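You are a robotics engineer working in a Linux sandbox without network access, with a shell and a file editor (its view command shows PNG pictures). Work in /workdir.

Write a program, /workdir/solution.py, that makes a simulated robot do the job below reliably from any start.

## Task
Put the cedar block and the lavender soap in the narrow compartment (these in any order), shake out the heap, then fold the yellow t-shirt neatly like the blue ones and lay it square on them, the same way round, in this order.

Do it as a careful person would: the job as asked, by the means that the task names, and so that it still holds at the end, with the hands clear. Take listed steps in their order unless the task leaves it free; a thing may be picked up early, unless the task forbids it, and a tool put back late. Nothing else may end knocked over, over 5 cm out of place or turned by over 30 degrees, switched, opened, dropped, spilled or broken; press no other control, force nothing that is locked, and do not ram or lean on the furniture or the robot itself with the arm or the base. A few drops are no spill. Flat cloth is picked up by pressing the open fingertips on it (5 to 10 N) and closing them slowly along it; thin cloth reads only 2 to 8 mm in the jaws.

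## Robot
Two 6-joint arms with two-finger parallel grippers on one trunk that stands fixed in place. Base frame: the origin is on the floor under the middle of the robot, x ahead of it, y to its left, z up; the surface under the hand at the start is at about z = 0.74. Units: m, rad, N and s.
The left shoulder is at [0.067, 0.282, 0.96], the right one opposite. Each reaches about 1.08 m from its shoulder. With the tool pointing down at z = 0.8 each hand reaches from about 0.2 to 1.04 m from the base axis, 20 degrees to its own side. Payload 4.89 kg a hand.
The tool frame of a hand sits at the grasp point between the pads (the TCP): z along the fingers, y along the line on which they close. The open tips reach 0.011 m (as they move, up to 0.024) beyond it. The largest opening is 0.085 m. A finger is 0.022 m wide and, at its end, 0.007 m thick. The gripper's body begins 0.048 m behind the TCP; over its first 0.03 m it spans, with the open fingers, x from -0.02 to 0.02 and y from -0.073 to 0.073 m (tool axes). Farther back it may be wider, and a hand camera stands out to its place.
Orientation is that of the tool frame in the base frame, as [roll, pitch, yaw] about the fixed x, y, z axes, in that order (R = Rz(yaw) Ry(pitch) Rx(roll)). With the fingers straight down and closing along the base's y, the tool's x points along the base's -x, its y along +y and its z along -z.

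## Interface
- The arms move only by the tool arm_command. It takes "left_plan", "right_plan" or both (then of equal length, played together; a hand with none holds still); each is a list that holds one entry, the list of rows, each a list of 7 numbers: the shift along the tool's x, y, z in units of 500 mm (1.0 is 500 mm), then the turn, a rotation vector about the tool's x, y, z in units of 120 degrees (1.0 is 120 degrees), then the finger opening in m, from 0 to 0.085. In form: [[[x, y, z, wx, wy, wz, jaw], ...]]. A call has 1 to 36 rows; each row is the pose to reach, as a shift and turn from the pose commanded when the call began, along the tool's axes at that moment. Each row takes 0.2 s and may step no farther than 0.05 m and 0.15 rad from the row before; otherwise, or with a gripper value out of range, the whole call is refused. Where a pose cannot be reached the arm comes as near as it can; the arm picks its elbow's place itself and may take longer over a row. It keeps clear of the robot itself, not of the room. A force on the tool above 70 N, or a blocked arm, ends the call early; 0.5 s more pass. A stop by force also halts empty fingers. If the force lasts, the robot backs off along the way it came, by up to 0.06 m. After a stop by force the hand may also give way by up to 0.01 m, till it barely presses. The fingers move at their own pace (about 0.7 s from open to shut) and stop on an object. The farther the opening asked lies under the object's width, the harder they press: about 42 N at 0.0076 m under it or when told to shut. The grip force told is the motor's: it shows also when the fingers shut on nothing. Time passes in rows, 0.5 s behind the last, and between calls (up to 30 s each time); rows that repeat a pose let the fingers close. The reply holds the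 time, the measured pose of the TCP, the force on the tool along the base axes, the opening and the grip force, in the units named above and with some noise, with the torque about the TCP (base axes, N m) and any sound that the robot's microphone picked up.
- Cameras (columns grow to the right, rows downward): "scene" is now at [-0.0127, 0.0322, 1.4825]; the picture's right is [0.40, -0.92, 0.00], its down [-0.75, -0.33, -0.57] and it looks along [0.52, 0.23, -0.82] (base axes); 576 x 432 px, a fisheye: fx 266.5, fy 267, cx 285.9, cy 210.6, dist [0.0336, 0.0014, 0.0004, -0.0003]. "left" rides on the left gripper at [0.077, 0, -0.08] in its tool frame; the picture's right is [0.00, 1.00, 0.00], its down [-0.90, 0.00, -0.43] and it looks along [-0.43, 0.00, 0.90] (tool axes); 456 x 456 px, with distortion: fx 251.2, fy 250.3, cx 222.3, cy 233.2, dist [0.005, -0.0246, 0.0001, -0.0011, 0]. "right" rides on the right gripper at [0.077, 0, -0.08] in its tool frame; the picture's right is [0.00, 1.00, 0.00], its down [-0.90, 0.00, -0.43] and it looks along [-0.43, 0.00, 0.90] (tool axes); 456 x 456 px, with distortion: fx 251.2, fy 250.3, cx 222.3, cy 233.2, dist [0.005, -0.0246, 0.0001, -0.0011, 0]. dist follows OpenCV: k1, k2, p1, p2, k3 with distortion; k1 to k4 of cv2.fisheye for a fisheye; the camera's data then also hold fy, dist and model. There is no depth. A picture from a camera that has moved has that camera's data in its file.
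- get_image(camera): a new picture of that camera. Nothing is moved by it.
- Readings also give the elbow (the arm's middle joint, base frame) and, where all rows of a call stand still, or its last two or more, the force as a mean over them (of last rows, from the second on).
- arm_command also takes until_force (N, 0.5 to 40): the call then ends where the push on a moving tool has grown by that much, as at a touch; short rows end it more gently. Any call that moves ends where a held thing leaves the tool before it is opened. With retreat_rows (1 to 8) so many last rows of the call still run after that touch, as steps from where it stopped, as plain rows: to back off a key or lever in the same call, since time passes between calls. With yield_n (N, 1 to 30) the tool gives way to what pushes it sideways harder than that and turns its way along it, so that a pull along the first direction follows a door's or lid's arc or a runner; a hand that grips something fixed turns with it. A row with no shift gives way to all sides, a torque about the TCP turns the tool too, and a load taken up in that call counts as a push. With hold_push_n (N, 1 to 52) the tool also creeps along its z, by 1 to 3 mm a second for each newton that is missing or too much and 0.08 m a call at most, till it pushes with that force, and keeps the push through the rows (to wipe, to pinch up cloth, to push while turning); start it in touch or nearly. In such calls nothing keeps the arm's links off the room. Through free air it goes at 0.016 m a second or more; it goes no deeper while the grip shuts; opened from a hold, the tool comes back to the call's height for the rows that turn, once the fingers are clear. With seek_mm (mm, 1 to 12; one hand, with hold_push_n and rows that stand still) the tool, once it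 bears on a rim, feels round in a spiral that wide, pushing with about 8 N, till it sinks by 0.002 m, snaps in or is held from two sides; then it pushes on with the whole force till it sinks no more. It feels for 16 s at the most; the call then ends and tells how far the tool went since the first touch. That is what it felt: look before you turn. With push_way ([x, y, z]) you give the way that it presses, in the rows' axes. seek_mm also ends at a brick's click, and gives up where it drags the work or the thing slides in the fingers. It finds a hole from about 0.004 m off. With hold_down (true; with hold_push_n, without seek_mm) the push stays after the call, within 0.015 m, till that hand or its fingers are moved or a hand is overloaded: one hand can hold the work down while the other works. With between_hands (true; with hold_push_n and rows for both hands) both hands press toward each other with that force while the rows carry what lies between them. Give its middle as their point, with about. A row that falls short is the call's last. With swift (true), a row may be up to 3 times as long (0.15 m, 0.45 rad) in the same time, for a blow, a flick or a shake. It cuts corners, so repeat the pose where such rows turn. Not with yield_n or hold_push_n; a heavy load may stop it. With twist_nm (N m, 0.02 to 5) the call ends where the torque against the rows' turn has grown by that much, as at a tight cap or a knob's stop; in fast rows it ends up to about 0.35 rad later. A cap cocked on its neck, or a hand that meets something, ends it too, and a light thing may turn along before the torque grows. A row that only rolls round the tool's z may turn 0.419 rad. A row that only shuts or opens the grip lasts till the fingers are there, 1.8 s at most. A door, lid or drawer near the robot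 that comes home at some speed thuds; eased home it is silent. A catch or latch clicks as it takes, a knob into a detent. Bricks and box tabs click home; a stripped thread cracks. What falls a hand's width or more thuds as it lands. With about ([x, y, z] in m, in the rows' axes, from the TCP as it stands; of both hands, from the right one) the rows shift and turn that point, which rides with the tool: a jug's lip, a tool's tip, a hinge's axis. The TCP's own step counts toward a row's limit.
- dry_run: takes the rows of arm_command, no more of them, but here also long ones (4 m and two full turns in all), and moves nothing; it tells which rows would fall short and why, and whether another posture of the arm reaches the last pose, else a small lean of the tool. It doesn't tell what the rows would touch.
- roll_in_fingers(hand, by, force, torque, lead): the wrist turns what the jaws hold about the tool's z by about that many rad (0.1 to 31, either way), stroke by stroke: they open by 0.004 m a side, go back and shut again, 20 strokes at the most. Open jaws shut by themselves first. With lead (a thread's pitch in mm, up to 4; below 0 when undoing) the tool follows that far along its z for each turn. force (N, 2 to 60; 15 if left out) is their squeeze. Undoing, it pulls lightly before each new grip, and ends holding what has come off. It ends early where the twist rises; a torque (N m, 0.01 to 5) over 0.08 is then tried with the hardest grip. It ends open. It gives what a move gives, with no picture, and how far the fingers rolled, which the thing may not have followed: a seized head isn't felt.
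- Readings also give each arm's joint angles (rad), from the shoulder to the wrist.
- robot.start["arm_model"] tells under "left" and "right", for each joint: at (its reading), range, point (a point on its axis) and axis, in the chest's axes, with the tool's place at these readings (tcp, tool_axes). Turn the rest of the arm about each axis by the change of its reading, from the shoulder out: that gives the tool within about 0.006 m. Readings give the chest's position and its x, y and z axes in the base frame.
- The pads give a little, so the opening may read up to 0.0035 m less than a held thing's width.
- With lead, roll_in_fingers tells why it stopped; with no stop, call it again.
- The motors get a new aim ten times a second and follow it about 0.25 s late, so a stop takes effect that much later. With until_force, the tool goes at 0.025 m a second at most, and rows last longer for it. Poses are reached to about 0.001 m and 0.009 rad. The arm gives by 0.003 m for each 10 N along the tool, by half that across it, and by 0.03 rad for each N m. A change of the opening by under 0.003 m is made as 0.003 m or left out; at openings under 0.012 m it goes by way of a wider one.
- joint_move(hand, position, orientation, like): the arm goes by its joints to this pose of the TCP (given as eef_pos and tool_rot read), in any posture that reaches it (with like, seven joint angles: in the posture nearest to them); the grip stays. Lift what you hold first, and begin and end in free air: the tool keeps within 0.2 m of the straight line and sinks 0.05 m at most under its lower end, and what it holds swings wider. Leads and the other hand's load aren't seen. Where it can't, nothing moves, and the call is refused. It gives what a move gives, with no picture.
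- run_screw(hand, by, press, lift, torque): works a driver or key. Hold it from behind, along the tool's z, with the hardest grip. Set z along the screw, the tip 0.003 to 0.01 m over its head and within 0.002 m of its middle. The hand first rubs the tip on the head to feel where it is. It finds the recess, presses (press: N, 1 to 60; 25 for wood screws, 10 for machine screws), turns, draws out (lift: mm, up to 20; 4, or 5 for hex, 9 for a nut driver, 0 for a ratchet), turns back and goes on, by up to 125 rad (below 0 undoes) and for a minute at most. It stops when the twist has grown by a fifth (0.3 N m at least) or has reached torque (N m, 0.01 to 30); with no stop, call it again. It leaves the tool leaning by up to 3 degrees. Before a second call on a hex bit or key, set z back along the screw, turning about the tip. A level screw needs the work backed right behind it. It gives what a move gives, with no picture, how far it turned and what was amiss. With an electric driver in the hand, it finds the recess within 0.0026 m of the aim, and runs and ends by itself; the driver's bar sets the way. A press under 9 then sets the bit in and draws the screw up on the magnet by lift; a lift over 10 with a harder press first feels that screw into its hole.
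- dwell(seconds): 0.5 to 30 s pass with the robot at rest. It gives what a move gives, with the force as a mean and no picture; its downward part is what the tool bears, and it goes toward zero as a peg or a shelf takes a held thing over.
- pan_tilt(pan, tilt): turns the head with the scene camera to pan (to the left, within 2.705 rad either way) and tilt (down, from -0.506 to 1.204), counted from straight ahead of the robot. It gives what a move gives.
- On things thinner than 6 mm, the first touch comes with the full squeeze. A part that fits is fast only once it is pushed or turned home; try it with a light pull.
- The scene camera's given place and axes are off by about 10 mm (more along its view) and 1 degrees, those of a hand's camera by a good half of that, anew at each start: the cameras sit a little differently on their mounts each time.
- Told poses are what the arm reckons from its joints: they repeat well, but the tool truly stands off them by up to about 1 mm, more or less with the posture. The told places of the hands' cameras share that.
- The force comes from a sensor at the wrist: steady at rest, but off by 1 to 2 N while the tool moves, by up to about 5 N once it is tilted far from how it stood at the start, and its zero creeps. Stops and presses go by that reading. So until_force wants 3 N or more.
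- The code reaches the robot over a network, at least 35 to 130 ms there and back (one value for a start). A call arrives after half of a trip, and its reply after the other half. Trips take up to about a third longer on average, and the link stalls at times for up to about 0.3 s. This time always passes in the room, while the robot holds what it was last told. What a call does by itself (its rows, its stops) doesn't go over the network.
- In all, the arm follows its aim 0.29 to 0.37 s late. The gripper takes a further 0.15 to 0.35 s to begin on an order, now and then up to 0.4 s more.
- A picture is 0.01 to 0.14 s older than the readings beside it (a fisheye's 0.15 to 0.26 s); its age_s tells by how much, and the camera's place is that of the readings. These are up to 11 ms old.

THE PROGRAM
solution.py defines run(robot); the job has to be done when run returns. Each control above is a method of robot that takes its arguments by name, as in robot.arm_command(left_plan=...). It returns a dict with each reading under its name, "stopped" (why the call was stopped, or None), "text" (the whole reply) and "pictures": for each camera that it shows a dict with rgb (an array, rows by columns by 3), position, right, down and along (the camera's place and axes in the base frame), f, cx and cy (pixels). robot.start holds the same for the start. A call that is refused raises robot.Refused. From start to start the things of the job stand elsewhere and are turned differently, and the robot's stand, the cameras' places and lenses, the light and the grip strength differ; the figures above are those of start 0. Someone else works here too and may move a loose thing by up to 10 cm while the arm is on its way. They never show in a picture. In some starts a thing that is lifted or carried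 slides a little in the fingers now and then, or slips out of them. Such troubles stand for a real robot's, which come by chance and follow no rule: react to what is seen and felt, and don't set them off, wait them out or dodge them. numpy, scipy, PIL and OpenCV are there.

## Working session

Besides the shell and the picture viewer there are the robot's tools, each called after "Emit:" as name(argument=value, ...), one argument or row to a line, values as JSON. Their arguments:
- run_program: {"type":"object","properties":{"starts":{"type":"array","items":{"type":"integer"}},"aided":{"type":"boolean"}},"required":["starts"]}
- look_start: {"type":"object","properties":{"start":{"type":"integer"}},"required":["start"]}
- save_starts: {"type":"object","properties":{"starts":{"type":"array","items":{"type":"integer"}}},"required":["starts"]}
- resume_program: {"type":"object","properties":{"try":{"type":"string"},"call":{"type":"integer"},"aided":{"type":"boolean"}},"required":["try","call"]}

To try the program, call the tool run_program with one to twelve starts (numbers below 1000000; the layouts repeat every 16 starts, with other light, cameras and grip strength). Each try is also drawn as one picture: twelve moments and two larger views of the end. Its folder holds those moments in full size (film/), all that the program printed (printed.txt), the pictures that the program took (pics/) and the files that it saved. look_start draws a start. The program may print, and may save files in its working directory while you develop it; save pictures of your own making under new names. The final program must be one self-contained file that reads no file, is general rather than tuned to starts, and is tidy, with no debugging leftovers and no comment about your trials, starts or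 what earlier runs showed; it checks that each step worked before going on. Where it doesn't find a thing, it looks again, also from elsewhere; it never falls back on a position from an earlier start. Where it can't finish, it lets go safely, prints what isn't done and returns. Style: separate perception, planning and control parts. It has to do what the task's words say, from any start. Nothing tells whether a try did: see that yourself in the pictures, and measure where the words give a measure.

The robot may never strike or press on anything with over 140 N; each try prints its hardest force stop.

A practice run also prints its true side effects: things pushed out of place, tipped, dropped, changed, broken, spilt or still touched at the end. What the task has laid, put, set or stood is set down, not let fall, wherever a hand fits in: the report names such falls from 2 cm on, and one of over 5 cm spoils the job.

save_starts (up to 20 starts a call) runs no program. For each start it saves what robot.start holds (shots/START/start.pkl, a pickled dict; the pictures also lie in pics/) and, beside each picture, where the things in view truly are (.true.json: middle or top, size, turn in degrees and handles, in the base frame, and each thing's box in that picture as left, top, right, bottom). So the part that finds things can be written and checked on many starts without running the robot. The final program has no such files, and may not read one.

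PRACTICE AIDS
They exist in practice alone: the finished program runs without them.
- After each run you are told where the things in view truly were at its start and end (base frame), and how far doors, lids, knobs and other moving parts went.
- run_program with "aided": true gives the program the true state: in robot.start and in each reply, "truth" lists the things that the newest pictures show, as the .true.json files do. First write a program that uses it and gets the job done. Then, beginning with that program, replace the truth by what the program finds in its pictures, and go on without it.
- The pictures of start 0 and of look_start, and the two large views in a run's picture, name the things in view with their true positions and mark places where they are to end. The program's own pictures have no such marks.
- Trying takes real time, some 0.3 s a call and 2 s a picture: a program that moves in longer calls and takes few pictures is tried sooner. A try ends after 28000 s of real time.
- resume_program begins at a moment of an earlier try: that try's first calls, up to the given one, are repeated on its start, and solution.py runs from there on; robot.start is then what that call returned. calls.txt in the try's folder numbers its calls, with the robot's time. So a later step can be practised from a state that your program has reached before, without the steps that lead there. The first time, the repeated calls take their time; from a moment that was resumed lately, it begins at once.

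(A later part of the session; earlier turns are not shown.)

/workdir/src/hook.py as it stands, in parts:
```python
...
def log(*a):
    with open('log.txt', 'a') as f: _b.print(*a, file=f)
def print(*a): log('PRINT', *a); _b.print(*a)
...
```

Emit:
run_program(
  starts=[177,178,179,180,183,184,185,186,187,188,189,191],
  aided=true,
)

```text
start 177: the program ran to its end; ended at 526 s after 208 calls; force stops 0; side effects: ct tee is still touched; picture: runs/022_start177/film.png
truly, at the start (base frame, m): cedar block middle [0.611, 0.071, 0.75], turned -70.0 degrees; narrow compartment top [0.366, -0.137, 0.745], turned -136.0 degrees; lavender soap middle [0.49, 0.037, 0.75], turned 25.0 degrees; yellow t-shirt middle [0.725, -0.039, 0.772], its own corners (two of the hem, then the upper outer ends) [[0.666, 0.014, 0.741], [0.723, -0.031, 0.741], [0.69, -0.144, 0.741], [0.74, 0.055, 0.741]], the middle of its top edge [0.768, -0.114, 0.745], 20% lying open; folded blue t-shirt middle [0.478, -0.253, 0.776], turned -136.0 degrees; battery pack middle [0.971, -0.454, 0.807], turned -42.0 degrees; folded blue t-shirt middle [0.48, -0.262, 0.755], turned -137.0 degrees; wardrobe tray middle [0.459, -0.235, 0.755], turned -136.0 degrees; cordless stapler trigger middle [1.067, -0.39, 0.807], slid to -0.0 (shut 0.0, open 0.007); cordless stapler middle [1.052, -0.402, 0.807], turned -42.0 degrees; cotton rag middle [0.99, -0.567, 0.783], its own corners [[0.978, -0.648, 0.779], [0.984, -0.645, 0.782], [0.984, -0.644, 0.784], [0.977, -0.643, 0.785]], 26% lying open
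truly, at the end (base frame, m): cedar block middle [0.404, -0.097, 0.755], turned -137.0 degrees; narrow compartment top [0.366, -0.137, 0.745], turned -136.0 degrees; lavender soap middle [0.326, -0.174, 0.755], turned 44.0 degrees; yellow t-shirt middle [0.728, -0.032, 0.747], its own corners (two of the hem, then the upper outer ends) [[0.836, 0.207, 0.742], [0.988, -0.071, 0.75], [0.742, -0.295, 0.751], [0.514, 0.136, 0.75]], the middle of its top edge [0.686, -0.05, 0.742], 76% lying open; folded blue t-shirt middle [0.478, -0.253, 0.776], turned -136.0 degrees; folded blue t-shirt middle [0.48, -0.262, 0.755], turned -137.0 degrees; wardrobe tray middle [0.459, -0.235, 0.755], turned -136.0 degrees; cordless stapler middle [1.052, -0.402, 0.807], turned -42.0 degrees
truly, parts that move: cordless stapler trigger slides from 0 (shut) to 7 (open) mm: -0 at the start, -0 to -0 on the way, -0 at the end
moves ends side stroke
moves ends side drag side
moves ends side drag side
CUT failed

start 178: the program ran to its end; ended at 522 s after 214 calls; force stops 0; side effects: ct tee is still touched; picture: runs/022_start178/film.png
truly, at the start (base frame, m): cedar block middle [0.54, 0.027, 0.75], turned 78.0 degrees; narrow compartment top [0.357, -0.138, 0.745], turned -135.0 degrees; lavender soap middle [0.449, 0.035, 0.75], turned -147.0 degrees; yellow t-shirt middle [0.727, -0.076, 0.772], its own corners (two of the hem, then the upper outer ends) [[0.655, -0.043, 0.741], [0.723, -0.07, 0.741], [0.725, -0.187, 0.741], [0.714, 0.017, 0.741]], the middle of its top edge [0.79, -0.135, 0.745], 21% lying open; folded blue t-shirt middle [0.473, -0.251, 0.776], turned -134.0 degrees; folded blue t-shirt middle [0.475, -0.259, 0.755], turned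 -136.0 degrees; wardrobe tray middle [0.453, -0.233, 0.755], turned -135.0 degrees
truly, at the end (base frame, m): cedar block middle [0.396, -0.099, 0.755], turned 45.0 degrees; narrow compartment top [0.357, -0.138, 0.745], turned -135.0 degrees; lavender soap middle [0.318, -0.177, 0.755], turned -135.0 degrees; yellow t-shirt middle [0.779, 0.092, 0.743], its own corners (two of the hem, then the upper outer ends) [[0.788, 0.36, 0.746], [1.035, 0.186, 0.751], [0.913, -0.14, 0.744], [0.526, 0.141, 0.74]], the middle of its top edge [0.666, -0.067, 0.742], 97% lying open; wardrobe tray middle [0.453, -0.233, 0.755], turned -135.0 degrees; folded blue t-shirt middle [0.473, -0.251, 0.776], turned -134.0 degrees; folded blue t-shirt middle [0.475, -0.259, 0.755], turned -136.0 degrees
truly, parts that move: cordless stapler trigger slides from 0 (shut) to 7 (open) mm: -0 at the start, -0 to -0 on the way, -0 at the end
moves ends side stroke
moves ends side drag side
moves ends side
CUT failed ends side drag

start 179: the program ran to its end; ended at 520 s after 198 calls; force stops 0; side effects: ct tee is still touched; picture: runs/022_start179/film.png
truly, at the start (base frame, m): cedar block middle [0.67, 0.174, 0.75], turned -63.0 degrees; narrow compartment top [0.472, -0.02, 0.745], turned -138.0 degrees; lavender soap middle [0.629, 0.1, 0.75], turned -24.0 degrees; yellow t-shirt middle [0.858, 0.056, 0.772], its own corners (two of the hem, then the upper outer ends) [[0.782, 0.081, 0.741], [0.853, 0.061, 0.741], [0.867, -0.054, 0.741], [0.835, 0.147, 0.741]], the middle of its top edge [0.927, 0.004, 0.745], 21% lying open; folded blue t-shirt middle [0.582, -0.139, 0.776], turned -137.0 degrees; folded blue t-shirt middle [0.582, -0.149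, 0.755], turned -139.0 degrees; wardrobe tray middle [0.563, -0.12, 0.755], turned -138.0 degrees
truly, at the end (base frame, m): cedar block middle [0.513, 0.019, 0.755], turned -138.0 degrees; narrow compartment top [0.472, -0.02, 0.745], turned -138.0 degrees; lavender soap middle [0.432, -0.055, 0.755], turned 42.0 degrees; yellow t-shirt middle [0.85, 0.152, 0.744], its own corners (two of the hem, then the upper outer ends) [[0.891, 0.39, 0.763], [1.107, 0.247, 0.748], [0.991, -0.074, 0.747], [0.609, 0.177, 0.748]], the middle of its top edge [0.74, -0.009, 0.742], 96% lying open; wardrobe tray middle [0.563, -0.12, 0.755], turned -138.0 degrees; folded blue t-shirt middle [0.582, -0.139, 0.776], turned -137.0 degrees; folded blue t-shirt middle [0.582, -0.149, 0.755], turned -139.0 degrees
moves ends side stroke
moves ends side drag side
CUT failed ends side stroke drag

start 180: the program ran to its end; ended at 524 s after 208 calls; force stops 0; side effects: none; picture: runs/022_start180/film.png
truly, at the start (base frame, m): cedar block middle [0.781, 0.162, 0.75], turned -173.0 degrees; narrow compartment top [0.539, -0.03, 0.745], turned -134.0 degrees; lavender soap middle [0.656, 0.116, 0.75], turned -107.0 degrees; yellow t-shirt middle [0.897, 0.095, 0.772], its own corners (two of the hem, then the upper outer ends) [[0.847, 0.156, 0.741], [0.896, 0.103, 0.741], [0.847, -0.003, 0.741], [0.927, 0.185, 0.741]], the middle of its top edge [0.929, 0.014, 0.745], 21% lying open; folded blue t-shirt middle [0.656, -0.142, 0.776], turned -134.0 degrees; folded blue t-shirt middle [0.659, -0.151, 0.755], turned -135.0 degrees; wardrobe tray middle [0.636, -0.125, 0.755], turned -134.0 degrees
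truly, at the end (base frame, m): cedar block middle [0.577, 0.011, 0.755], turned -134.0 degrees; narrow compartment top [0.539, -0.03, 0.745], turned -134.0 degrees; lavender soap middle [0.501, -0.069, 0.755], turned -134.0 degrees; yellow t-shirt middle [0.907, 0.182, 0.748], its own corners (two of the hem, then the upper outer ends) [[0.915, 0.45, 0.753], [1.147, 0.242, 0.742], [1.011, 0.02, 0.741], [0.728, 0.236, 0.753]], the middle of its top edge [0.837, 0.034, 0.742], 76% lying open
moves ends side drag side drag side
CUT failed ends side drag side drag side drag

start 183: the program ran to its end; ended at 526 s after 205 calls; force stops 0; side effects: ct tee is still touched; picture: runs/022_start183/film.png
truly, at the start (base frame, m): cedar block middle [0.658, 0.113, 0.75], turned -138.0 degrees; narrow compartment top [0.474, -0.116, 0.745], turned -136.0 degrees; lavender soap middle [0.56, 0.048, 0.75], turned 157.0 degrees; yellow t-shirt middle [0.84, -0.05, 0.772], its own corners (two of the hem, then the upper outer ends) [[0.797, 0.017, 0.741], [0.84, -0.042, 0.741], [0.778, -0.142, 0.741], [0.88, 0.036, 0.741]], the middle of its top edge [0.861, -0.134, 0.745], 21% lying open; folded blue t-shirt middle [0.589, -0.23, 0.776], turned -135.0 degrees; folded blue t-shirt middle [0.591, -0.239, 0.755], turned -136.0 degrees; wardrobe tray middle [0.569, -0.212, 0.755], turned -136.0 degrees
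truly, at the end (base frame, m): cedar block middle [0.514, -0.076, 0.755], turned -136.0 degrees; narrow compartment top [0.474, -0.116, 0.745], turned -136.0 degrees; lavender soap middle [0.435, -0.154, 0.755], turned -136.0 degrees; yellow t-shirt middle [0.822, -0.008, 0.749], its own corners (two of the hem, then the upper outer ends) [[0.91, 0.233, 0.742], [1.056, -0.054, 0.742], [0.871, -0.249, 0.741], [0.622, 0.157, 0.75]], the middle of its top edge [0.799, -0.029, 0.742], 68% lying open; folded blue t-shirt middle [0.589, -0.23, 0.776], turned -135.0 degrees; folded blue t-shirt middle [0.591, -0.239, 0.755], turned -136.0 degrees; wardrobe tray middle [0.569, -0.212, 0.755], turned -136.0 degrees; cordless stapler middle [1.158, -0.366, 0.807], turned -42.0 degrees
moves ends side drag side
moves ends side stroke drag side drag side stroke
CUT failed

start 184: the program ran to its end; ended at 521 s after 201 calls; force stops 0; side effects: ct tee is still touched; picture: runs/022_start184/film.png
truly, at the start (base frame, m): cedar block middle [0.68, 0.296, 0.75], turned 78.0 degrees; narrow compartment top [0.462, 0.085, 0.745], turned -139.0 degrees; lavender soap middle [0.593, 0.216, 0.75], turned 6.0 degrees; yellow t-shirt middle [0.792, 0.139, 0.772], its own corners (two of the hem, then the upper outer ends) [[0.737, 0.197, 0.741], [0.79, 0.146, 0.741], [0.748, 0.037, 0.741], [0.815, 0.23, 0.741]], the middle of its top edge [0.828, 0.06, 0.745], 21% lying open; folded blue t-shirt middle [0.569, -0.036, 0.776], turned -138.0 degrees; folded blue t-shirt middle [0.569, -0.046, 0.755], turned -139.0 degrees; wardrobe tray middle [0.55, -0.017, 0.755], turned -139.0 degrees
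truly, at the end (base frame, m): cedar block middle [0.501, 0.124, 0.755], turned 41.0 degrees; narrow compartment top [0.462, 0.085, 0.745], turned -139.0 degrees; lavender soap middle [0.419, 0.05, 0.755], turned 41.0 degrees; yellow t-shirt middle [0.867, 0.336, 0.745], its own corners (two of the hem, then the upper outer ends) [[0.902, 0.601, 0.752], [1.127, 0.385, 0.742], [0.957, 0.09, 0.751], [0.669, 0.437, 0.745]], the middle of its top edge [0.813, 0.238, 0.742], 83% lying open
moves ends side stroke
moves ends side stroke
moves ends side stroke
CUT failed ends side

start 185: the program ran to its end; ended at 523 s after 198 calls; force stops 0; side effects: ct tee is still touched; picture: runs/022_start185/film.png
truly, at the start (base frame, m): cedar block middle [0.69, 0.293, 0.75], turned 8.0 degrees; narrow compartment top [0.472, 0.056, 0.745], turned -137.0 degrees; lavender soap middle [0.592, 0.23, 0.75], turned 159.0 degrees; yellow t-shirt middle [0.837, 0.136, 0.772], its own corners (two of the hem, then the upper outer ends) [[0.769, 0.177, 0.741], [0.834, 0.142, 0.741], [0.822, 0.026, 0.741], [0.836, 0.23, 0.741]], the middle of its top edge [0.893, 0.069, 0.745], 21% lying open; folded blue t-shirt middle [0.583, -0.061, 0.776], turned -137.0 degrees; folded blue t-shirt middle [0.584, -0.071, 0.755], turned -138.0 degrees; wardrobe tray middle [0.564, -0.043, 0.755], turned -137.0 degrees
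truly, at the end (base frame, m): cedar block middle [0.512, 0.094, 0.755], turned 42.0 degrees; narrow compartment top [0.472, 0.056, 0.745], turned -137.0 degrees; yellow t-shirt middle [0.888, 0.285, 0.745], its own corners (two of the hem, then the upper outer ends) [[0.916, 0.548, 0.753], [1.15, 0.348, 0.742], [0.976, 0.061, 0.741], [0.687, 0.372, 0.741]], the middle of its top edge [0.766, 0.135, 0.742], 89% lying open; wardrobe tray middle [0.564, -0.043, 0.755], turned -137.0 degrees; folded blue t-shirt middle [0.583, -0.061, 0.776], turned -137.0 degrees; folded blue t-shirt middle [0.584, -0.071, 0.755], turned -138.0 degrees
moves ends side drag side
moves ends side drag side
CUT failed ends side drag

start 186: the program ran to its end; ended at 524 s after 204 calls; force stops 0; side effects: ct tee is still touched; picture: runs/022_start186/film.png
truly, at the start (base frame, m): cedar block middle [0.574, 0.211, 0.75], turned -140.0 degrees; narrow compartment top [0.392, -0.032, 0.745], turned -135.0 degrees; lavender soap middle [0.521, 0.105, 0.75], turned -100.0 degrees; yellow t-shirt middle [0.773, 0.071, 0.772], its own corners (two of the hem, then the upper outer ends) [[0.74, 0.143, 0.741], [0.774, 0.079, 0.741], [0.7, -0.011, 0.741], [0.825, 0.151, 0.741]], the middle of its top edge [0.783, -0.015, 0.745], 21% lying open; folded blue t-shirt middle [0.508, -0.145, 0.776], turned -134.0 degrees; folded blue t-shirt middle [0.51, -0.153, 0.755], turned -136.0 degrees; wardrobe tray middle [0.488, -0.127, 0.755], turned -135.0 degrees
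truly, at the end (base frame, m): cedar block middle [0.431, 0.007, 0.755], turned -135.0 degrees; narrow compartment top [0.392, -0.032, 0.745], turned -135.0 degrees; lavender soap middle [0.352, -0.069, 0.755], turned -135.0 degrees; yellow t-shirt middle [0.772, 0.135, 0.744], its own corners (two of the hem, then the upper outer ends) [[0.809, 0.373, 0.76], [1.023, 0.223, 0.752], [0.9, -0.096, 0.754], [0.555, 0.183, 0.75]], the middle of its top edge [0.653, -0.016, 0.742], 93% lying open; wardrobe tray middle [0.488, -0.127, 0.755], turned -135.0 degrees; folded blue t-shirt middle [0.508, -0.145, 0.776], turned -134.0 degrees; folded blue t-shirt middle [0.51, -0.153, 0.755], turned -136.0 degrees
Trying again: stopped in row 5 (left hand): the held thing left the tool; the commanded pose is now the measured one
moves failed ends side stroke
moves ends side drag side
CUT failed ends side drag

start 187: the program ran to its end; ended at 521 s after 276 calls; force stops 0; side effects: ct tray was pushed out of place; ct cedar is still touched; picture: runs/022_start187/film.png
truly, at the start (base frame, m): cedar block middle [0.633, 0.162, 0.75], turned 73.0 degrees; narrow compartment top [0.448, -0.049, 0.745], turned -140.0 degrees; lavender soap middle [0.608, 0.076, 0.75], turned 124.0 degrees; yellow t-shirt middle [0.838, 0.004, 0.772], its own corners (two of the hem, then the upper outer ends) [[0.762, 0.027, 0.741], [0.833, 0.009, 0.741], [0.849, -0.106, 0.741], [0.813, 0.095, 0.741]], the middle of its top edge [0.908, -0.047, 0.745], 20% lying open; folded blue t-shirt middle [0.554, -0.172, 0.776], turned -139.0 degrees; folded blue t-shirt middle [0.552, -0.183, 0.755], turned -141.0 degrees; wardrobe tray middle [0.535, -0.152, 0.755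], turned -140.0 degrees
truly, at the end (base frame, m): cedar block middle [0.592, 0.115, 0.79], turned 39.0 degrees; narrow compartment top [0.33, -0.231, 0.745], turned -111.0 degrees; lavender soap middle [0.496, -0.011, 0.75], turned 40.0 degrees; yellow t-shirt middle [0.838, 0.004, 0.772], its own corners (two of the hem, then the upper outer ends) [[0.762, 0.027, 0.741], [0.833, 0.009, 0.741], [0.849, -0.106, 0.741], [0.813, 0.095, 0.741]], the middle of its top edge [0.908, -0.047, 0.745], 20% lying open; folded blue t-shirt middle [0.481, -0.286, 0.776], turned -111.0 degrees; folded blue t-shirt middle [0.485, -0.295, 0.755], turned -112.0 degrees; wardrobe tray middle [0.456, -0.279, 0.755], turned -111.0 degrees
Trying again: the cedar block does not go into the compartment
Trying again: stopped in row 8 (left hand): the held thing left the tool; the commanded pose is now the measured one
Trying again: stopped in row 8 (left hand): the held thing left the tool; the commanded pose is now the measured one
Trying again: the cedar block does not go into the compartment
CUT

start 188: the program ran to its end; ended at 524 s after 200 calls; force stops 0; side effects: none; picture: runs/022_start188/film.png
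truly, at the start (base frame, m): cedar block middle [0.685, 0.204, 0.75], turned 25.0 degrees; narrow compartment top [0.493, -0.027, 0.745], turned -135.0 degrees; lavender soap middle [0.637, 0.126, 0.75], turned -124.0 degrees; yellow t-shirt middle [0.832, 0.056, 0.772], its own corners (two of the hem, then the upper outer ends) [[0.772, 0.108, 0.741], [0.829, 0.063, 0.741], [0.798, -0.05, 0.741], [0.846, 0.149, 0.741]], the middle of its top edge [0.876, -0.019, 0.745], 20% lying open; folded blue t-shirt middle [0.608, -0.14, 0.776], turned -135.0 degrees; folded blue t-shirt middle [0.61, -0.149, 0.755], turned -136.0 degrees; wardrobe tray middle [0.588, -0.123, 0.755], turned -135.0 degrees
truly, at the end (base frame, m): cedar block middle [0.531, 0.014, 0.755], turned 45.0 degrees; narrow compartment top [0.493, -0.027, 0.745], turned -135.0 degrees; lavender soap middle [0.452, -0.064, 0.755], turned -135.0 degrees; yellow t-shirt middle [0.855, 0.157, 0.743], its own corners (two of the hem, then the upper outer ends) [[0.858, 0.424, 0.744], [1.105, 0.259, 0.752], [1.003, -0.069, 0.748], [0.618, 0.175, 0.741]], the middle of its top edge [0.751, -0.006, 0.742], 97% lying open; cordless stapler middle [1.158, -0.296, 0.807], turned -42.0 degrees; cordless stapler trigger middle [1.173, -0.284, 0.807], slid to -0.0 (shut 0.0, open 0.007); battery pack middle [1.077, -0.348, 0.807], turned -42.0 degrees; wardrobe tray middle [0.588, -0.123, 0.755], turned -135.0 degrees; folded blue t-shirt middle [0.608, -0.14, 0.776], turned -135.0 degrees; folded blue t-shirt middle [0.61, -0.149, 0.755], turned -136.0 degrees; seat cover middle [1.374, -0.128, 0.798], its own corners [[1.199, -0.119, 0.799], [1.371, -0.298, 0.799], [1.54, -0.138, 0.799], [1.368, 0.04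, 0.799]], 100% lying open; stool seat board middle [1.372, -0.127, 0.789], turned -45.0 degrees; cotton rag middle [1.096, -0.461, 0.783], its own corners [[1.084, -0.542, 0.779], [1.09, -0.539, 0.782], [1.09, -0.538, 0.784], [1.083, -0.537, 0.785]], 26% lying open
truly, parts that move: cordless stapler trigger slides from 0 (shut) to 7 (open) mm: -0 at the start, -0 to -0 on the way, -0 at the end
Trying again: the cedar block has moved
moves ends side
moves ends side drag side
moves ends side drag side
CUT failed

start 189: the program ran to its end; ended at 522 s after 209 calls; force stops 0; side effects: ct tee is still touched; picture: runs/022_start189/film.png
truly, at the start (base frame, m): cedar block middle [0.709, 0.156, 0.75], turned 170.0 degrees; narrow compartment top [0.534, -0.032, 0.745], turned -135.0 degrees; lavender soap middle [0.656, 0.097, 0.75], turned 45.0 degrees; yellow t-shirt middle [0.91, 0.015, 0.772], its own corners (two of the hem, then the upper outer ends) [[0.865, 0.08, 0.741], [0.91, 0.023, 0.741], [0.852, -0.079, 0.741], [0.948, 0.102, 0.741]], the middle of its top edge [0.935, -0.068, 0.745], 21% lying open; folded blue t-shirt middle [0.649, -0.145, 0.776], turned -134.0 degrees; folded blue t-shirt middle [0.652, -0.153, 0.755], turned -136.0 degrees; wardrobe tray middle [0.629, -0.127, 0.755], turned -135.0 degrees
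truly, at the end (base frame, m): cedar block middle [0.575, 0.009, 0.755], turned -135.0 degrees; narrow compartment top [0.534, -0.032, 0.745], turned -135.0 degrees; lavender soap middle [0.498, -0.069, 0.755], turned 45.0 degrees; yellow t-shirt middle [0.914, 0.233, 0.742], its own corners (two of the hem, then the upper outer ends) [[0.931, 0.506, 0.734], [1.17, 0.307, 0.742], [1.025, 0.054, 0.741], [0.704, 0.269, 0.696]], the middle of its top edge [0.801, 0.076, 0.742], 92% lying open; wardrobe tray middle [0.629, -0.127, 0.755], turned -135.0 degrees; folded blue t-shirt middle [0.649, -0.145, 0.776], turned -134.0 degrees; folded blue t-shirt middle [0.652, -0.153, 0.755], turned -136.0 degrees
moves ends side drag side
Trying again: stopped in row 1 (right hand): the held thing left the tool; the commanded pose is now the measured one
CUT failed ends side drag side drag side drag failed

start 191: the program ran to its end; ended at 525 s after 206 calls; force stops 0; side effects: none; picture: runs/022_start191/film.png
truly, at the start (base frame, m): cedar block middle [0.596, 0.191, 0.75], turned -5.0 degrees; narrow compartment top [0.397, -0.018, 0.745], turned -135.0 degrees; lavender soap middle [0.531, 0.117, 0.75], turned 136.0 degrees; yellow t-shirt middle [0.79, 0.094, 0.772], its own corners (two of the hem, then the upper outer ends) [[0.738, 0.154, 0.741], [0.788, 0.101, 0.741], [0.742, -0.006, 0.741], [0.817, 0.184, 0.741]], the middle of its top edge [0.823, 0.014, 0.745], 21% lying open; folded blue t-shirt middle [0.513, -0.13, 0.776], turned -134.0 degrees; folded blue t-shirt middle [0.516, -0.138, 0.755], turned -135.0 degrees; wardrobe tray middle [0.493, -0.112, 0.755], turned -135.0 degrees
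truly, at the end (base frame, m): cedar block middle [0.436, 0.024, 0.755], turned 45.0 degrees; narrow compartment top [0.397, -0.018, 0.745], turned -135.0 degrees; lavender soap middle [0.358, -0.054, 0.755], turned -135.0 degrees; yellow t-shirt middle [0.758, 0.148, 0.747], its own corners (two of the hem, then the upper outer ends) [[0.745, 0.404, 0.742], [0.998, 0.219, 0.752], [0.913, -0.02, 0.741], [0.538, 0.192, 0.744]], the middle of its top edge [0.701, 0.019, 0.742], 77% lying open
Trying again: the fingers did not close on the lavender soap alone
moves ends side stroke
moves ends side drag side
CUT failed ends side drag side
```

```bash
cd /workdir/dev; head -60 ../runs/022_start187/log.txt | cut -c1-230; for s in 180 189; do grep "MOVE\|PRINT" ../runs/022_start$s/log.txt | cut -c1-120; echo; done
```

```text
VARIANT {'LOOP': True, 'CAP': 520}
t=33.1 real=58 locate_blocks n=4 {} l:[0.716 0.048 0.958] F[-0.  0. -0.] gap 0.0851 r:[ 0.44 -0.62  0.98] F[-1.  0. -0.] gap 0.0851  
t=35.6 real=62 measure_block n=5 {} l:[0.653 0.078 0.859] F[-0. -0.  0.] gap 0.0851 r:[ 0.44 -0.62  0.98] F[-0.  0. -0.] gap 0.0851  
   GRIP lavender soap [0.608 0.076 0.   ] [0.053 0.036] room 0.027 width 0.053 [-0. -0.  0.]
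t=38.0 real=66 grip_block n=7 {} l:[0.609 0.075 0.791] F[-0. -0.  0.] gap 0.0676  
t=41.6 real=70 grip_block n=13 {'until_force': 6} l:[0.609 0.075 0.741] F[0. 0. 0.] gap 0.0676  
t=42.9 real=73 grip_block n=1 {} l:[0.609 0.075 0.741] F[0. 0. 1.] gap 0.0521  
t=48.1 real=80 set_block_down n=22 {} l:[ 0.406 -0.082  0.78 ] F[1. 2. 1.] gap 0.0521  
t=49.8 real=85 set_block_down n=10 {'until_force': 6} l:[ 0.406 -0.082  0.766] F[1. 1. 2.] gap 0.0521 stopped in row 6 (left hand): the force on the tool changed by as much as was asked; the commanded pose now lies on the row's li
t=51.6 real=88 set_block_down n=5 {} l:[ 0.491 -0.013  0.782] F[ 0. -0. -0.] gap 0.0521  
t=53.9 real=91 set_block_down n=10 {'until_force': 6} l:[ 0.491 -0.014  0.758] F[-0. -0.  3.] gap 0.0401 stopped in row 9 (left hand): the force on the tool changed by as much as was asked; the commanded pose now lies on the row's
t=55.7 real=93 set_block_down n=1 {} l:[ 0.49  -0.013  0.756] F[0. 0. 0.] gap 0.0669  
t=57.0 real=95 set_block_down n=3 {} l:[ 0.49  -0.012  0.856] F[ 0. -0. -0.] gap 0.0669  
t=59.0 real=97 measure_block n=6 {} l:[ 0.536 -0.021  0.859] F[-0. -0. -1.] gap 0.0851 r:[ 0.44 -0.62  0.98] F[-0. -0.  0.] gap 0.0851  
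t=61.3 real=101 measure_block n=6 {} l:[0.679 0.169 0.86 ] F[-1. -0. -0.] gap 0.0851 r:[ 0.44 -0.62  0.98] F[-0. -0.  0.] gap 0.0851  
   GRIP cedar block [0.633 0.162 0.   ] [0.051 0.033] room 0.093 width 0.051 [-0.  0.  0.]
t=63.7 real=105 grip_block n=7 {} l:[0.634 0.162 0.792] F[ 0. -0.  0.] gap 0.0648  
t=67.2 real=110 grip_block n=13 {'until_force': 6} l:[0.634 0.162 0.741] F[0. 1. 0.] gap 0.0648  
t=68.5 real=112 grip_block n=1 {} l:[0.634 0.162 0.741] F[0. 1. 0.] gap 0.0500  
t=72.3 real=118 set_block_down n=15 {} l:[ 0.407 -0.083  0.781] F[0. 0. 0.] gap 0.0500  
t=74.1 real=122 set_block_down n=10 {'until_force': 6} l:[ 0.407 -0.083  0.767] F[0. 0. 1.] gap 0.0500 stopped in row 6 (left hand): the force on the tool changed by as much as was asked; the commanded pose now lies on the row's l
t=75.8 real=125 set_block_down n=5 {} l:[ 0.491 -0.012  0.781] F[ 0. -0. -0.] gap 0.0500  
t=77.9 real=128 set_block_down n=10 {'until_force': 6} l:[ 0.49  -0.013  0.761] F[-0.  0.  2.] gap 0.0500 stopped in row 8 (left hand): the force on the tool changed by as much as was asked; the commanded pose now lies on the row'
t=80.3 real=132 set_block_down n=8 {} l:[0.637 0.157 0.78 ] F[-0. -0.  0.] gap 0.0500  
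t=83.4 real=137 set_block_down n=11 {'until_force': 6} l:[0.637 0.157 0.741] F[0. 0. 1.] gap 0.0500 stopped in row 11 (left hand): the force on the tool changed by as much as was asked; the commanded pose now lies on the row's lin
t=84.7 real=139 set_block_down n=1 {} l:[0.637 0.157 0.741] F[0. 0. 1.] gap 0.0652  
t=86.0 real=140 set_block_down n=3 {} l:[0.636 0.157 0.841] F[ 0. -0. -0.] gap 0.0652  
t=88.7 real=143 measure_block n=9 {} l:[0.681 0.164 0.859] F[ 0. -0. -1.] gap 0.0851 r:[ 0.44 -0.62  0.98] F[0. 0. 0.] gap 0.0851  
   GRIP cedar block [0.637 0.157 0.   ] [0.051 0.032] room 0.092 width 0.051 [-0.  0.  0.]
t=92.6 real=149 grip_block n=11 {} l:[0.637 0.157 0.791] F[0. 0. 1.] gap 0.0636  
t=96.1 real=154 grip_block n=13 {'until_force': 6} l:[0.637 0.156 0.741] F[0. 0. 0.] gap 0.0636  
t=97.6 real=157 grip_block n=1 {} l:[0.637 0.157 0.741] F[0. 0. 0.] gap 0.0500  
t=101.0 real=162 set_block_down n=13 {} l:[ 0.406 -0.082  0.781] F[ 0.  0. -0.] gap 0.0500  
t=102.8 real=165 set_block_down n=10 {'until_force': 6} l:[ 0.406 -0.083  0.767] F[ 0. -0.  2.] gap 0.0500 stopped in row 6 (left hand): the force on the tool changed by as much as was asked; the commanded pose now lies on the row
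t=104.5 real=169 set_block_down n=5 {} l:[ 0.49  -0.012  0.782] F[-0. -1.  0.] gap 0.0500  
t=106.4 real=172 set_block_down n=10 {'until_force': 6} l:[ 0.49  -0.012  0.765] F[ 0. -0.  2.] gap 0.0500 stopped in row 7 (left hand): the force on the tool changed by as much as was asked; the commanded pose now lies on the row
t=108.7 real=176 set_block_down n=8 {} l:[0.636 0.157 0.781] F[-0. -0.  0.] gap 0.0500  
t=111.5 real=181 set_block_down n=11 {'until_force': 6} l:[0.637 0.157 0.748] F[ 0. -0.  1.] gap 0.0500 stopped in row 11 (left hand): the force on the tool changed by as much as was asked; the commanded pose now lies on the row's
t=112.8 real=183 set_block_down n=1 {} l:[0.636 0.157 0.748] F[ 0. -0.  1.] gap 0.0652  
t=114.1 real=185 set_block_down n=3 {} l:[0.637 0.157 0.847] F[-0.  0. -0.] gap 0.0652  
t=116.8 real=188 measure_block n=9 {} l:[0.68  0.165 0.859] F[-0. -0. -0.] gap 0.0832 r:[ 0.44 -0.62  0.98] F[-0. -0.  0.] gap 0.0851  
   GRIP cedar block [0.636 0.157 0.   ] [0.051 0.032] room 0.092 width 0.051 [-0.  0.  0.]
t=119.9 real=193 grip_block n=11 {} l:[0.636 0.157 0.791] F[0. 0. 1.] gap 0.0648  
t=123.4 real=198 grip_block n=13 {'until_force': 6} l:[0.636 0.157 0.741] F[ 0. -0.  1.] gap 0.0648  
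t=124.9 real=200 grip_block n=1 {} l:[0.636 0.157 0.741] F[ 0. -0.  0.] gap 0.0500  
t=128.3 real=205 set_block_down n=13 {} l:[ 0.407 -0.083  0.781] F[ 0.  0. -0.] gap 0.0500  
t=130.1 real=208 set_block_down n=10 {'until_force': 6} l:[ 0.407 -0.084  0.767] F[0. 0. 1.] gap 0.0500 stopped in row 6 (left hand): the force on the tool changed by as much as was asked; the commanded pose now lies on the row's 
t=131.8 real=212 set_block_down n=5 {} l:[ 0.49  -0.012  0.781] F[ 0. -0. -0.] gap 0.0500  
t=133.7 real=215 set_block_down n=10 {'until_force': 6} l:[ 0.49  -0.012  0.765] F[ 0. -0.  2.] gap 0.0500 stopped in row 7 (left hand): the force on the tool changed by as much as was asked; the commanded pose now lies on the row
t=136.1 real=219 set_block_down n=8 {} l:[0.636 0.157 0.781] F[-0. -0. -0.] gap 0.0500  
t=139.1 real=224 set_block_down n=12 {'until_force': 6} l:[0.637 0.156 0.745] F[0. 0. 2.] gap 0.0500 stopped in row 12 (left hand): the force on the tool changed by as much as was asked; the commanded pose now lies on the row's li
t=140.5 real=226 set_block_down n=1 {} l:[0.637 0.156 0.745] F[1. 0. 1.] gap 0.0652  
t=141.8 real=227 set_block_down n=3 {} l:[0.636 0.156 0.845] F[ 0.  0. -0.] gap 0.0652  
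t=144.4 real=230 measure_block n=9 {} l:[0.681 0.165 0.859] F[-0. -0. -0.] gap 0.0851 r:[ 0.44 -0.62  0.98] F[ 0.  0. -0.] gap 0.0851  
   GRIP cedar block [0.637 0.156 0.   ] [0.05  0.032] room 0.092 width 0.050 [-0.  0.  0.]
t=148.3 real=236 grip_block n=11 {} l:[0.637 0.156 0.791] F[ 0. -0.  1.] gap 0.0636  
t=151.8 real=241 grip_block n=13 {'until_force': 6} l:[0.636 0.156 0.741] F[0. 0. 0.] gap 0.0636  
t=153.3 real=243 grip_block n=1 {} l:[0.636 0.156 0.741] F[0. 0. 0.] gap 0.0500  
t=156.9 real=249 set_block_down n=13 {} l:[ 0.405 -0.083  0.781] F[1. 0. 0.] gap 0.0500  
t=158.7 real=252 set_block_down n=10 {'until_force': 6} l:[ 0.406 -0.083  0.767] F[1. 0. 1.] gap 0.0500 stopped in row 6 (left hand): the force on the tool changed by as much as was asked; the commanded pose now lies on the row's 
   MOVE ends area 0.032 len 0.189 short 0.316 0.274 hem True front False neck False
   MOVE side area 0.083 len 0.270 short 0.138 0.171 hem True front False neck False
   MOVE drag area 0.120 len 0.400 short 0.037 0.017 hem True front False neck False
   MOVE side area 0.126 len 0.425 short 0.012 -0.005 hem True front False neck False
   MOVE drag area 0.121 len 0.395 short 0.038 0.021 hem True front False neck False
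   MOVE side area 0.130 len 0.433 short 0.010 -0.008 hem True front False neck True
   MOVE None area 0.134 len 0.426 short 0.012 -0.006 hem True front False neck True
   MOVE side area 0.099 len 0.322 short 0.104 0.142 hem True front False neck True
   MOVE drag area 0.105 len 0.347 short 0.097 0.067 hem True front False neck False
   MOVE side area 0.116 len 0.374 short 0.073 0.044 hem True front False neck False
   MOVE drag area 0.108 len 0.340 short 0.080 0.071 hem True front False neck False
   MOVE side area 0.114 len 0.377 short 0.056 0.036 hem True front False neck False
   MOVE drag area 0.109 len 0.345 short 0.079 0.066 hem True front False neck False
   MOVE side area 0.115 len 0.387 short 0.049 0.027 hem True front False neck False

   MOVE ends area 0.033 len 0.188 short 0.319 0.263 hem True front False neck False
   MOVE side area 0.078 len 0.301 short 0.133 0.209 hem True front False neck False
   MOVE drag area 0.123 len 0.404 short 0.059 0.011 hem True front False neck False
   MOVE side area 0.128 len 0.412 short 0.030 0.005 hem True front False neck True
   MOVE None area 0.135 len 0.422 short 0.011 -0.005 hem True front False neck True
   MOVE side area 0.091 len 0.298 short 0.112 0.162 hem True front False neck False
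   MOVE drag area 0.103 len 0.333 short 0.105 0.079 hem True front False neck False
   MOVE side area 0.116 len 0.374 short 0.064 0.047 hem True front False neck False
   MOVE drag area 0.114 len 0.362 short 0.058 0.060 hem True front False neck False
   MOVE side area 0.127 len 0.424 short 0.033 -0.001 hem True front False neck False
   MOVE drag area 0.124 len 0.396 short 0.036 0.024 hem True front False neck False
   MOVE side area 0.135 len 0.435 short -0.006 -0.009 hem True front False neck True
PRINT Trying again: stopped in row 1 (right hand): the held thing left the tool; the commanded pose is now the measured 
   MOVE side area 0.136 len 0.429 short -0.004 -0.004 hem True front False neck True
```

View /workdir/runs/022_start187/film.png

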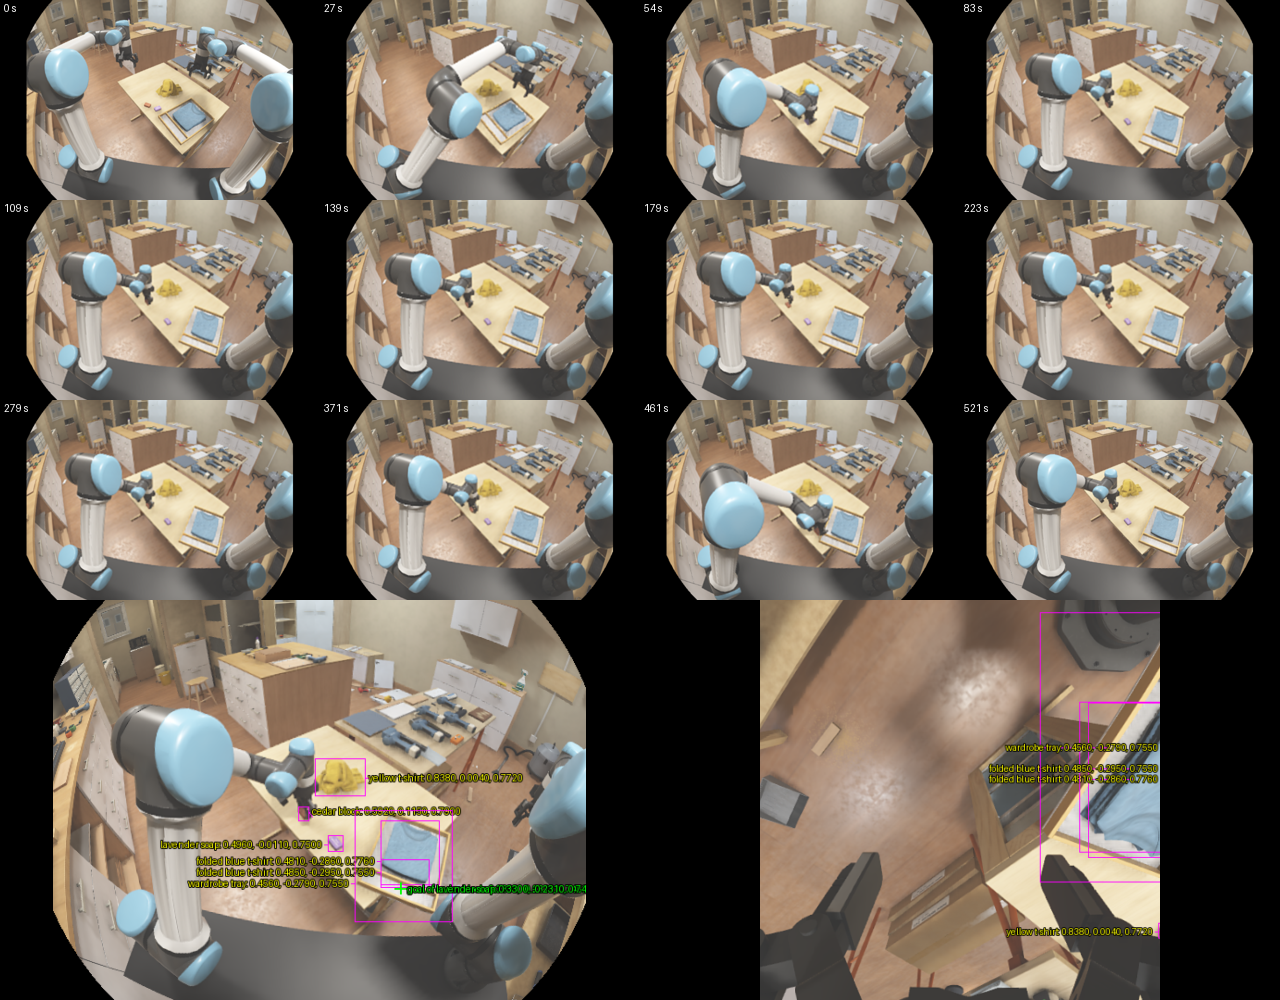

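```bash
cd /workdir/dev; ls ../runs/022_start187; python - <<'E'
import re,glob,collections
v=[];lost=[]
for f in sorted(glob.glob('/workdir/runs/0*/log.txt')):
    L=open(f).read().split('\n')
    for i,l in enumerate(L):
        if 'set_block_down' in l and 'until_force' in l and '187' not in f:
            z=float(re.search(r'l:\[\s*\S+\s+\S+\s+([\d.]+)',l).group(1)); v.append((z,f.split('/')[-2]))
        if 'set_block_down' in l and 'left the tool' in l:
            lost.append((f.split('/')[-2],re.search(r'n=\d+',l).group(0),re.search(r'row \d+',l).group(0),re.search(r'l:\[[^]]*\]',l).group(0)))
print(len(v),sorted(collections.Counter(z for z,_ in v).items()))
print([x for x in v if x[0]>0.75])
for x in lost: print(x)
E
grep "set_block_down" ../runs/022_start187/log.txt | grep until | grep "0.63[0-9] 0.15" | sed -E 's/.*l:\[[^ ]+ [^ ]+ ([0-9.]+).*/\1/' | tr '\n' ' '; grep -rl -i "dropped\|fell" ../runs/*/*.txt | head
```

```text
calls.txt
film
film.png
log.txt
pics
printed.txt
scene.pkl
solution.py
359 [(0.738, 1), (0.74, 4), (0.741, 58), (0.742, 9), (0.744, 1), (0.745, 10), (0.746, 157), (0.747, 53), (0.748, 1), (0.749, 3), (0.75, 1), (0.751, 4), (0.754, 1), (0.765, 1), (0.766, 21), (0.767, 6), (0.768, 1), (0.77, 1), (0.771, 23), (0.772, 1), (0.774, 1), (0.775, 1)]
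[(0.751, '013_start38'), (0.771, '013_start38'), (0.771, '013_start38'), (0.771, '013_start38'), (0.771, '013_start38'), (0.771, '013_start38'), (0.771, '013_start38'), (0.771, '013_start38'), (0.771, '013_start38'), (0.771, '013_start38'), (0.771, '013_start38'), (0.77, '013_start38'), (0.771, '013_start38'), (0.772, '013_start38'), (0.771, '013_start38'), (0.771, '013_start38'), (0.771, '013_start38'), (0.771, '013_start40'), (0.775, '013_start40'), (0.771, '013_start40'), (0.771, '013_start40'), (0.768, '013_start40'), (0.771, '013_start40'), (0.771, '013_start40'), (0.771, '013_start40'), (0.771, '013_start40'), (0.771, '013_start40'), (0.774, '013_start40'), (0.771, '013_start40'), (0.751, '014_start54'), (0.766, '015_start72'), (0.766, '015_start72'), (0.766, '015_start72'), (0.766, '015_start72'), (0.766, '015_start72'), (0.767, '015_start72'), (0.765, '015_start72'), (0.766, '015_start72'), (0.767, '015_start72'), (0.766, '015_start72'), (0.766, '015_start72'), (0.766, '015_start72'), (0.766, '015_start72'), (0.766, '015_start72'), (0.766, '015_start72'), (0.766, '015_start72'), (0.767, '015_start72'), (0.767, '015_start72'), (0.767, '015_start72'), (0.766, '015_start72'), (0.766, '015_start72'), (0.766, '015_start72'), (0.766, '015_start72'), (0.767, '015_start72'), (0.766, '015_start72'), (0.766, '015_start72'), (0.766, '015_start72'), (0.766, '015_start72'), (0.751, '020_start151'), (0.754, '020_start153'), (0.751, '021_start161')]
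('013_start40', 'n=9', 'row 8', 'l:[0.595 0.201 0.781]')
('015_start69', 'n=16', 'row 16', 'l:[ 0.388 -0.105  0.781]')
('015_start77', 'n=15', 'row 12', 'l:[0.644 0.081 0.781]')
('016_start84', 'n=13', 'row 13', 'l:[0.59  0.026 0.78 ]')
('016_start92', 'n=12', 'row 12', 'l:[ 0.453 -0.065  0.782]')
('017_start111', 'n=22', 'row 15', 'l:[0.527 0.118 0.781]')
('018_start116', 'n=11', 'row 9', 'l:[ 0.552 -0.015  0.781]')
('020_start151', 'n=10', 'row 7', 'l:[ 0.586 -0.005  0.781]')
('021_start160', 'n=14', 'row 14', 'l:[ 0.358 -0.141  0.781]')
('021_start163', 'n=17', 'row 12', 'l:[0.624 0.117 0.781]')
('022_start187', 'n=8', 'row 8', 'l:[0.635 0.157 0.781]')
('022_start187', 'n=8', 'row 8', 'l:[0.628 0.149 0.781]')
0.741 0.748 0.745 0.741 0.741 
```

```bash
cd /workdir/src; ls -la; cat build.sh; wc -l *.py; grep -n "CARRY_HEIGHT" *.py
```

```text
total 108
drwxr-xr-x 2 agent agent  4096 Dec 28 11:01 .
drwxr-xr-x 8 agent agent  4096 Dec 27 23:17 ..
-rw-r--r-- 1 agent agent  3311 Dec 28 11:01 a_head.py
-rw-r--r-- 1 agent agent 24419 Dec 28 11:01 b_see.py
-rw-r--r-- 1 agent agent   208 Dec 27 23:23 build.sh
-rw-r--r-- 1 agent agent 30902 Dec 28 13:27 c_plan.py
-rw-r--r-- 1 agent agent  6967 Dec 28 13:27 d_ctl.py
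-rw-r--r-- 1 agent agent 14510 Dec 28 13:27 e_job.py
-rw-r--r-- 1 agent agent  6898 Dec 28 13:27 hook.py
-rw-r--r-- 1 agent agent    60 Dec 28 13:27 variants.py
cd /workdir/src
if [ "$1" = final ]; then cat a_head.py b_see.py c_plan.py d_ctl.py e_job.py > ../solution.py; else cat a_head.py b_see.py c_plan.py d_ctl.py e_job.py hook.py variants.py > ../solution.py; fi
  104 a_head.py
  473 b_see.py
  585 c_plan.py
  156 d_ctl.py
  300 e_job.py
  129 hook.py
    1 variants.py
 1748 total
c_plan.py:219:CARRY_HEIGHT = TRAY_RIM + 0.011     # of a carried block's foot
c_plan.py:278:    start = at_height(tip, max(CARRY_HEIGHT, tip[2] + 0.011))
c_plan.py:283:        legs.append(Aim(scene.compartment.at(gate, 0, CARRY_HEIGHT), axes))
```

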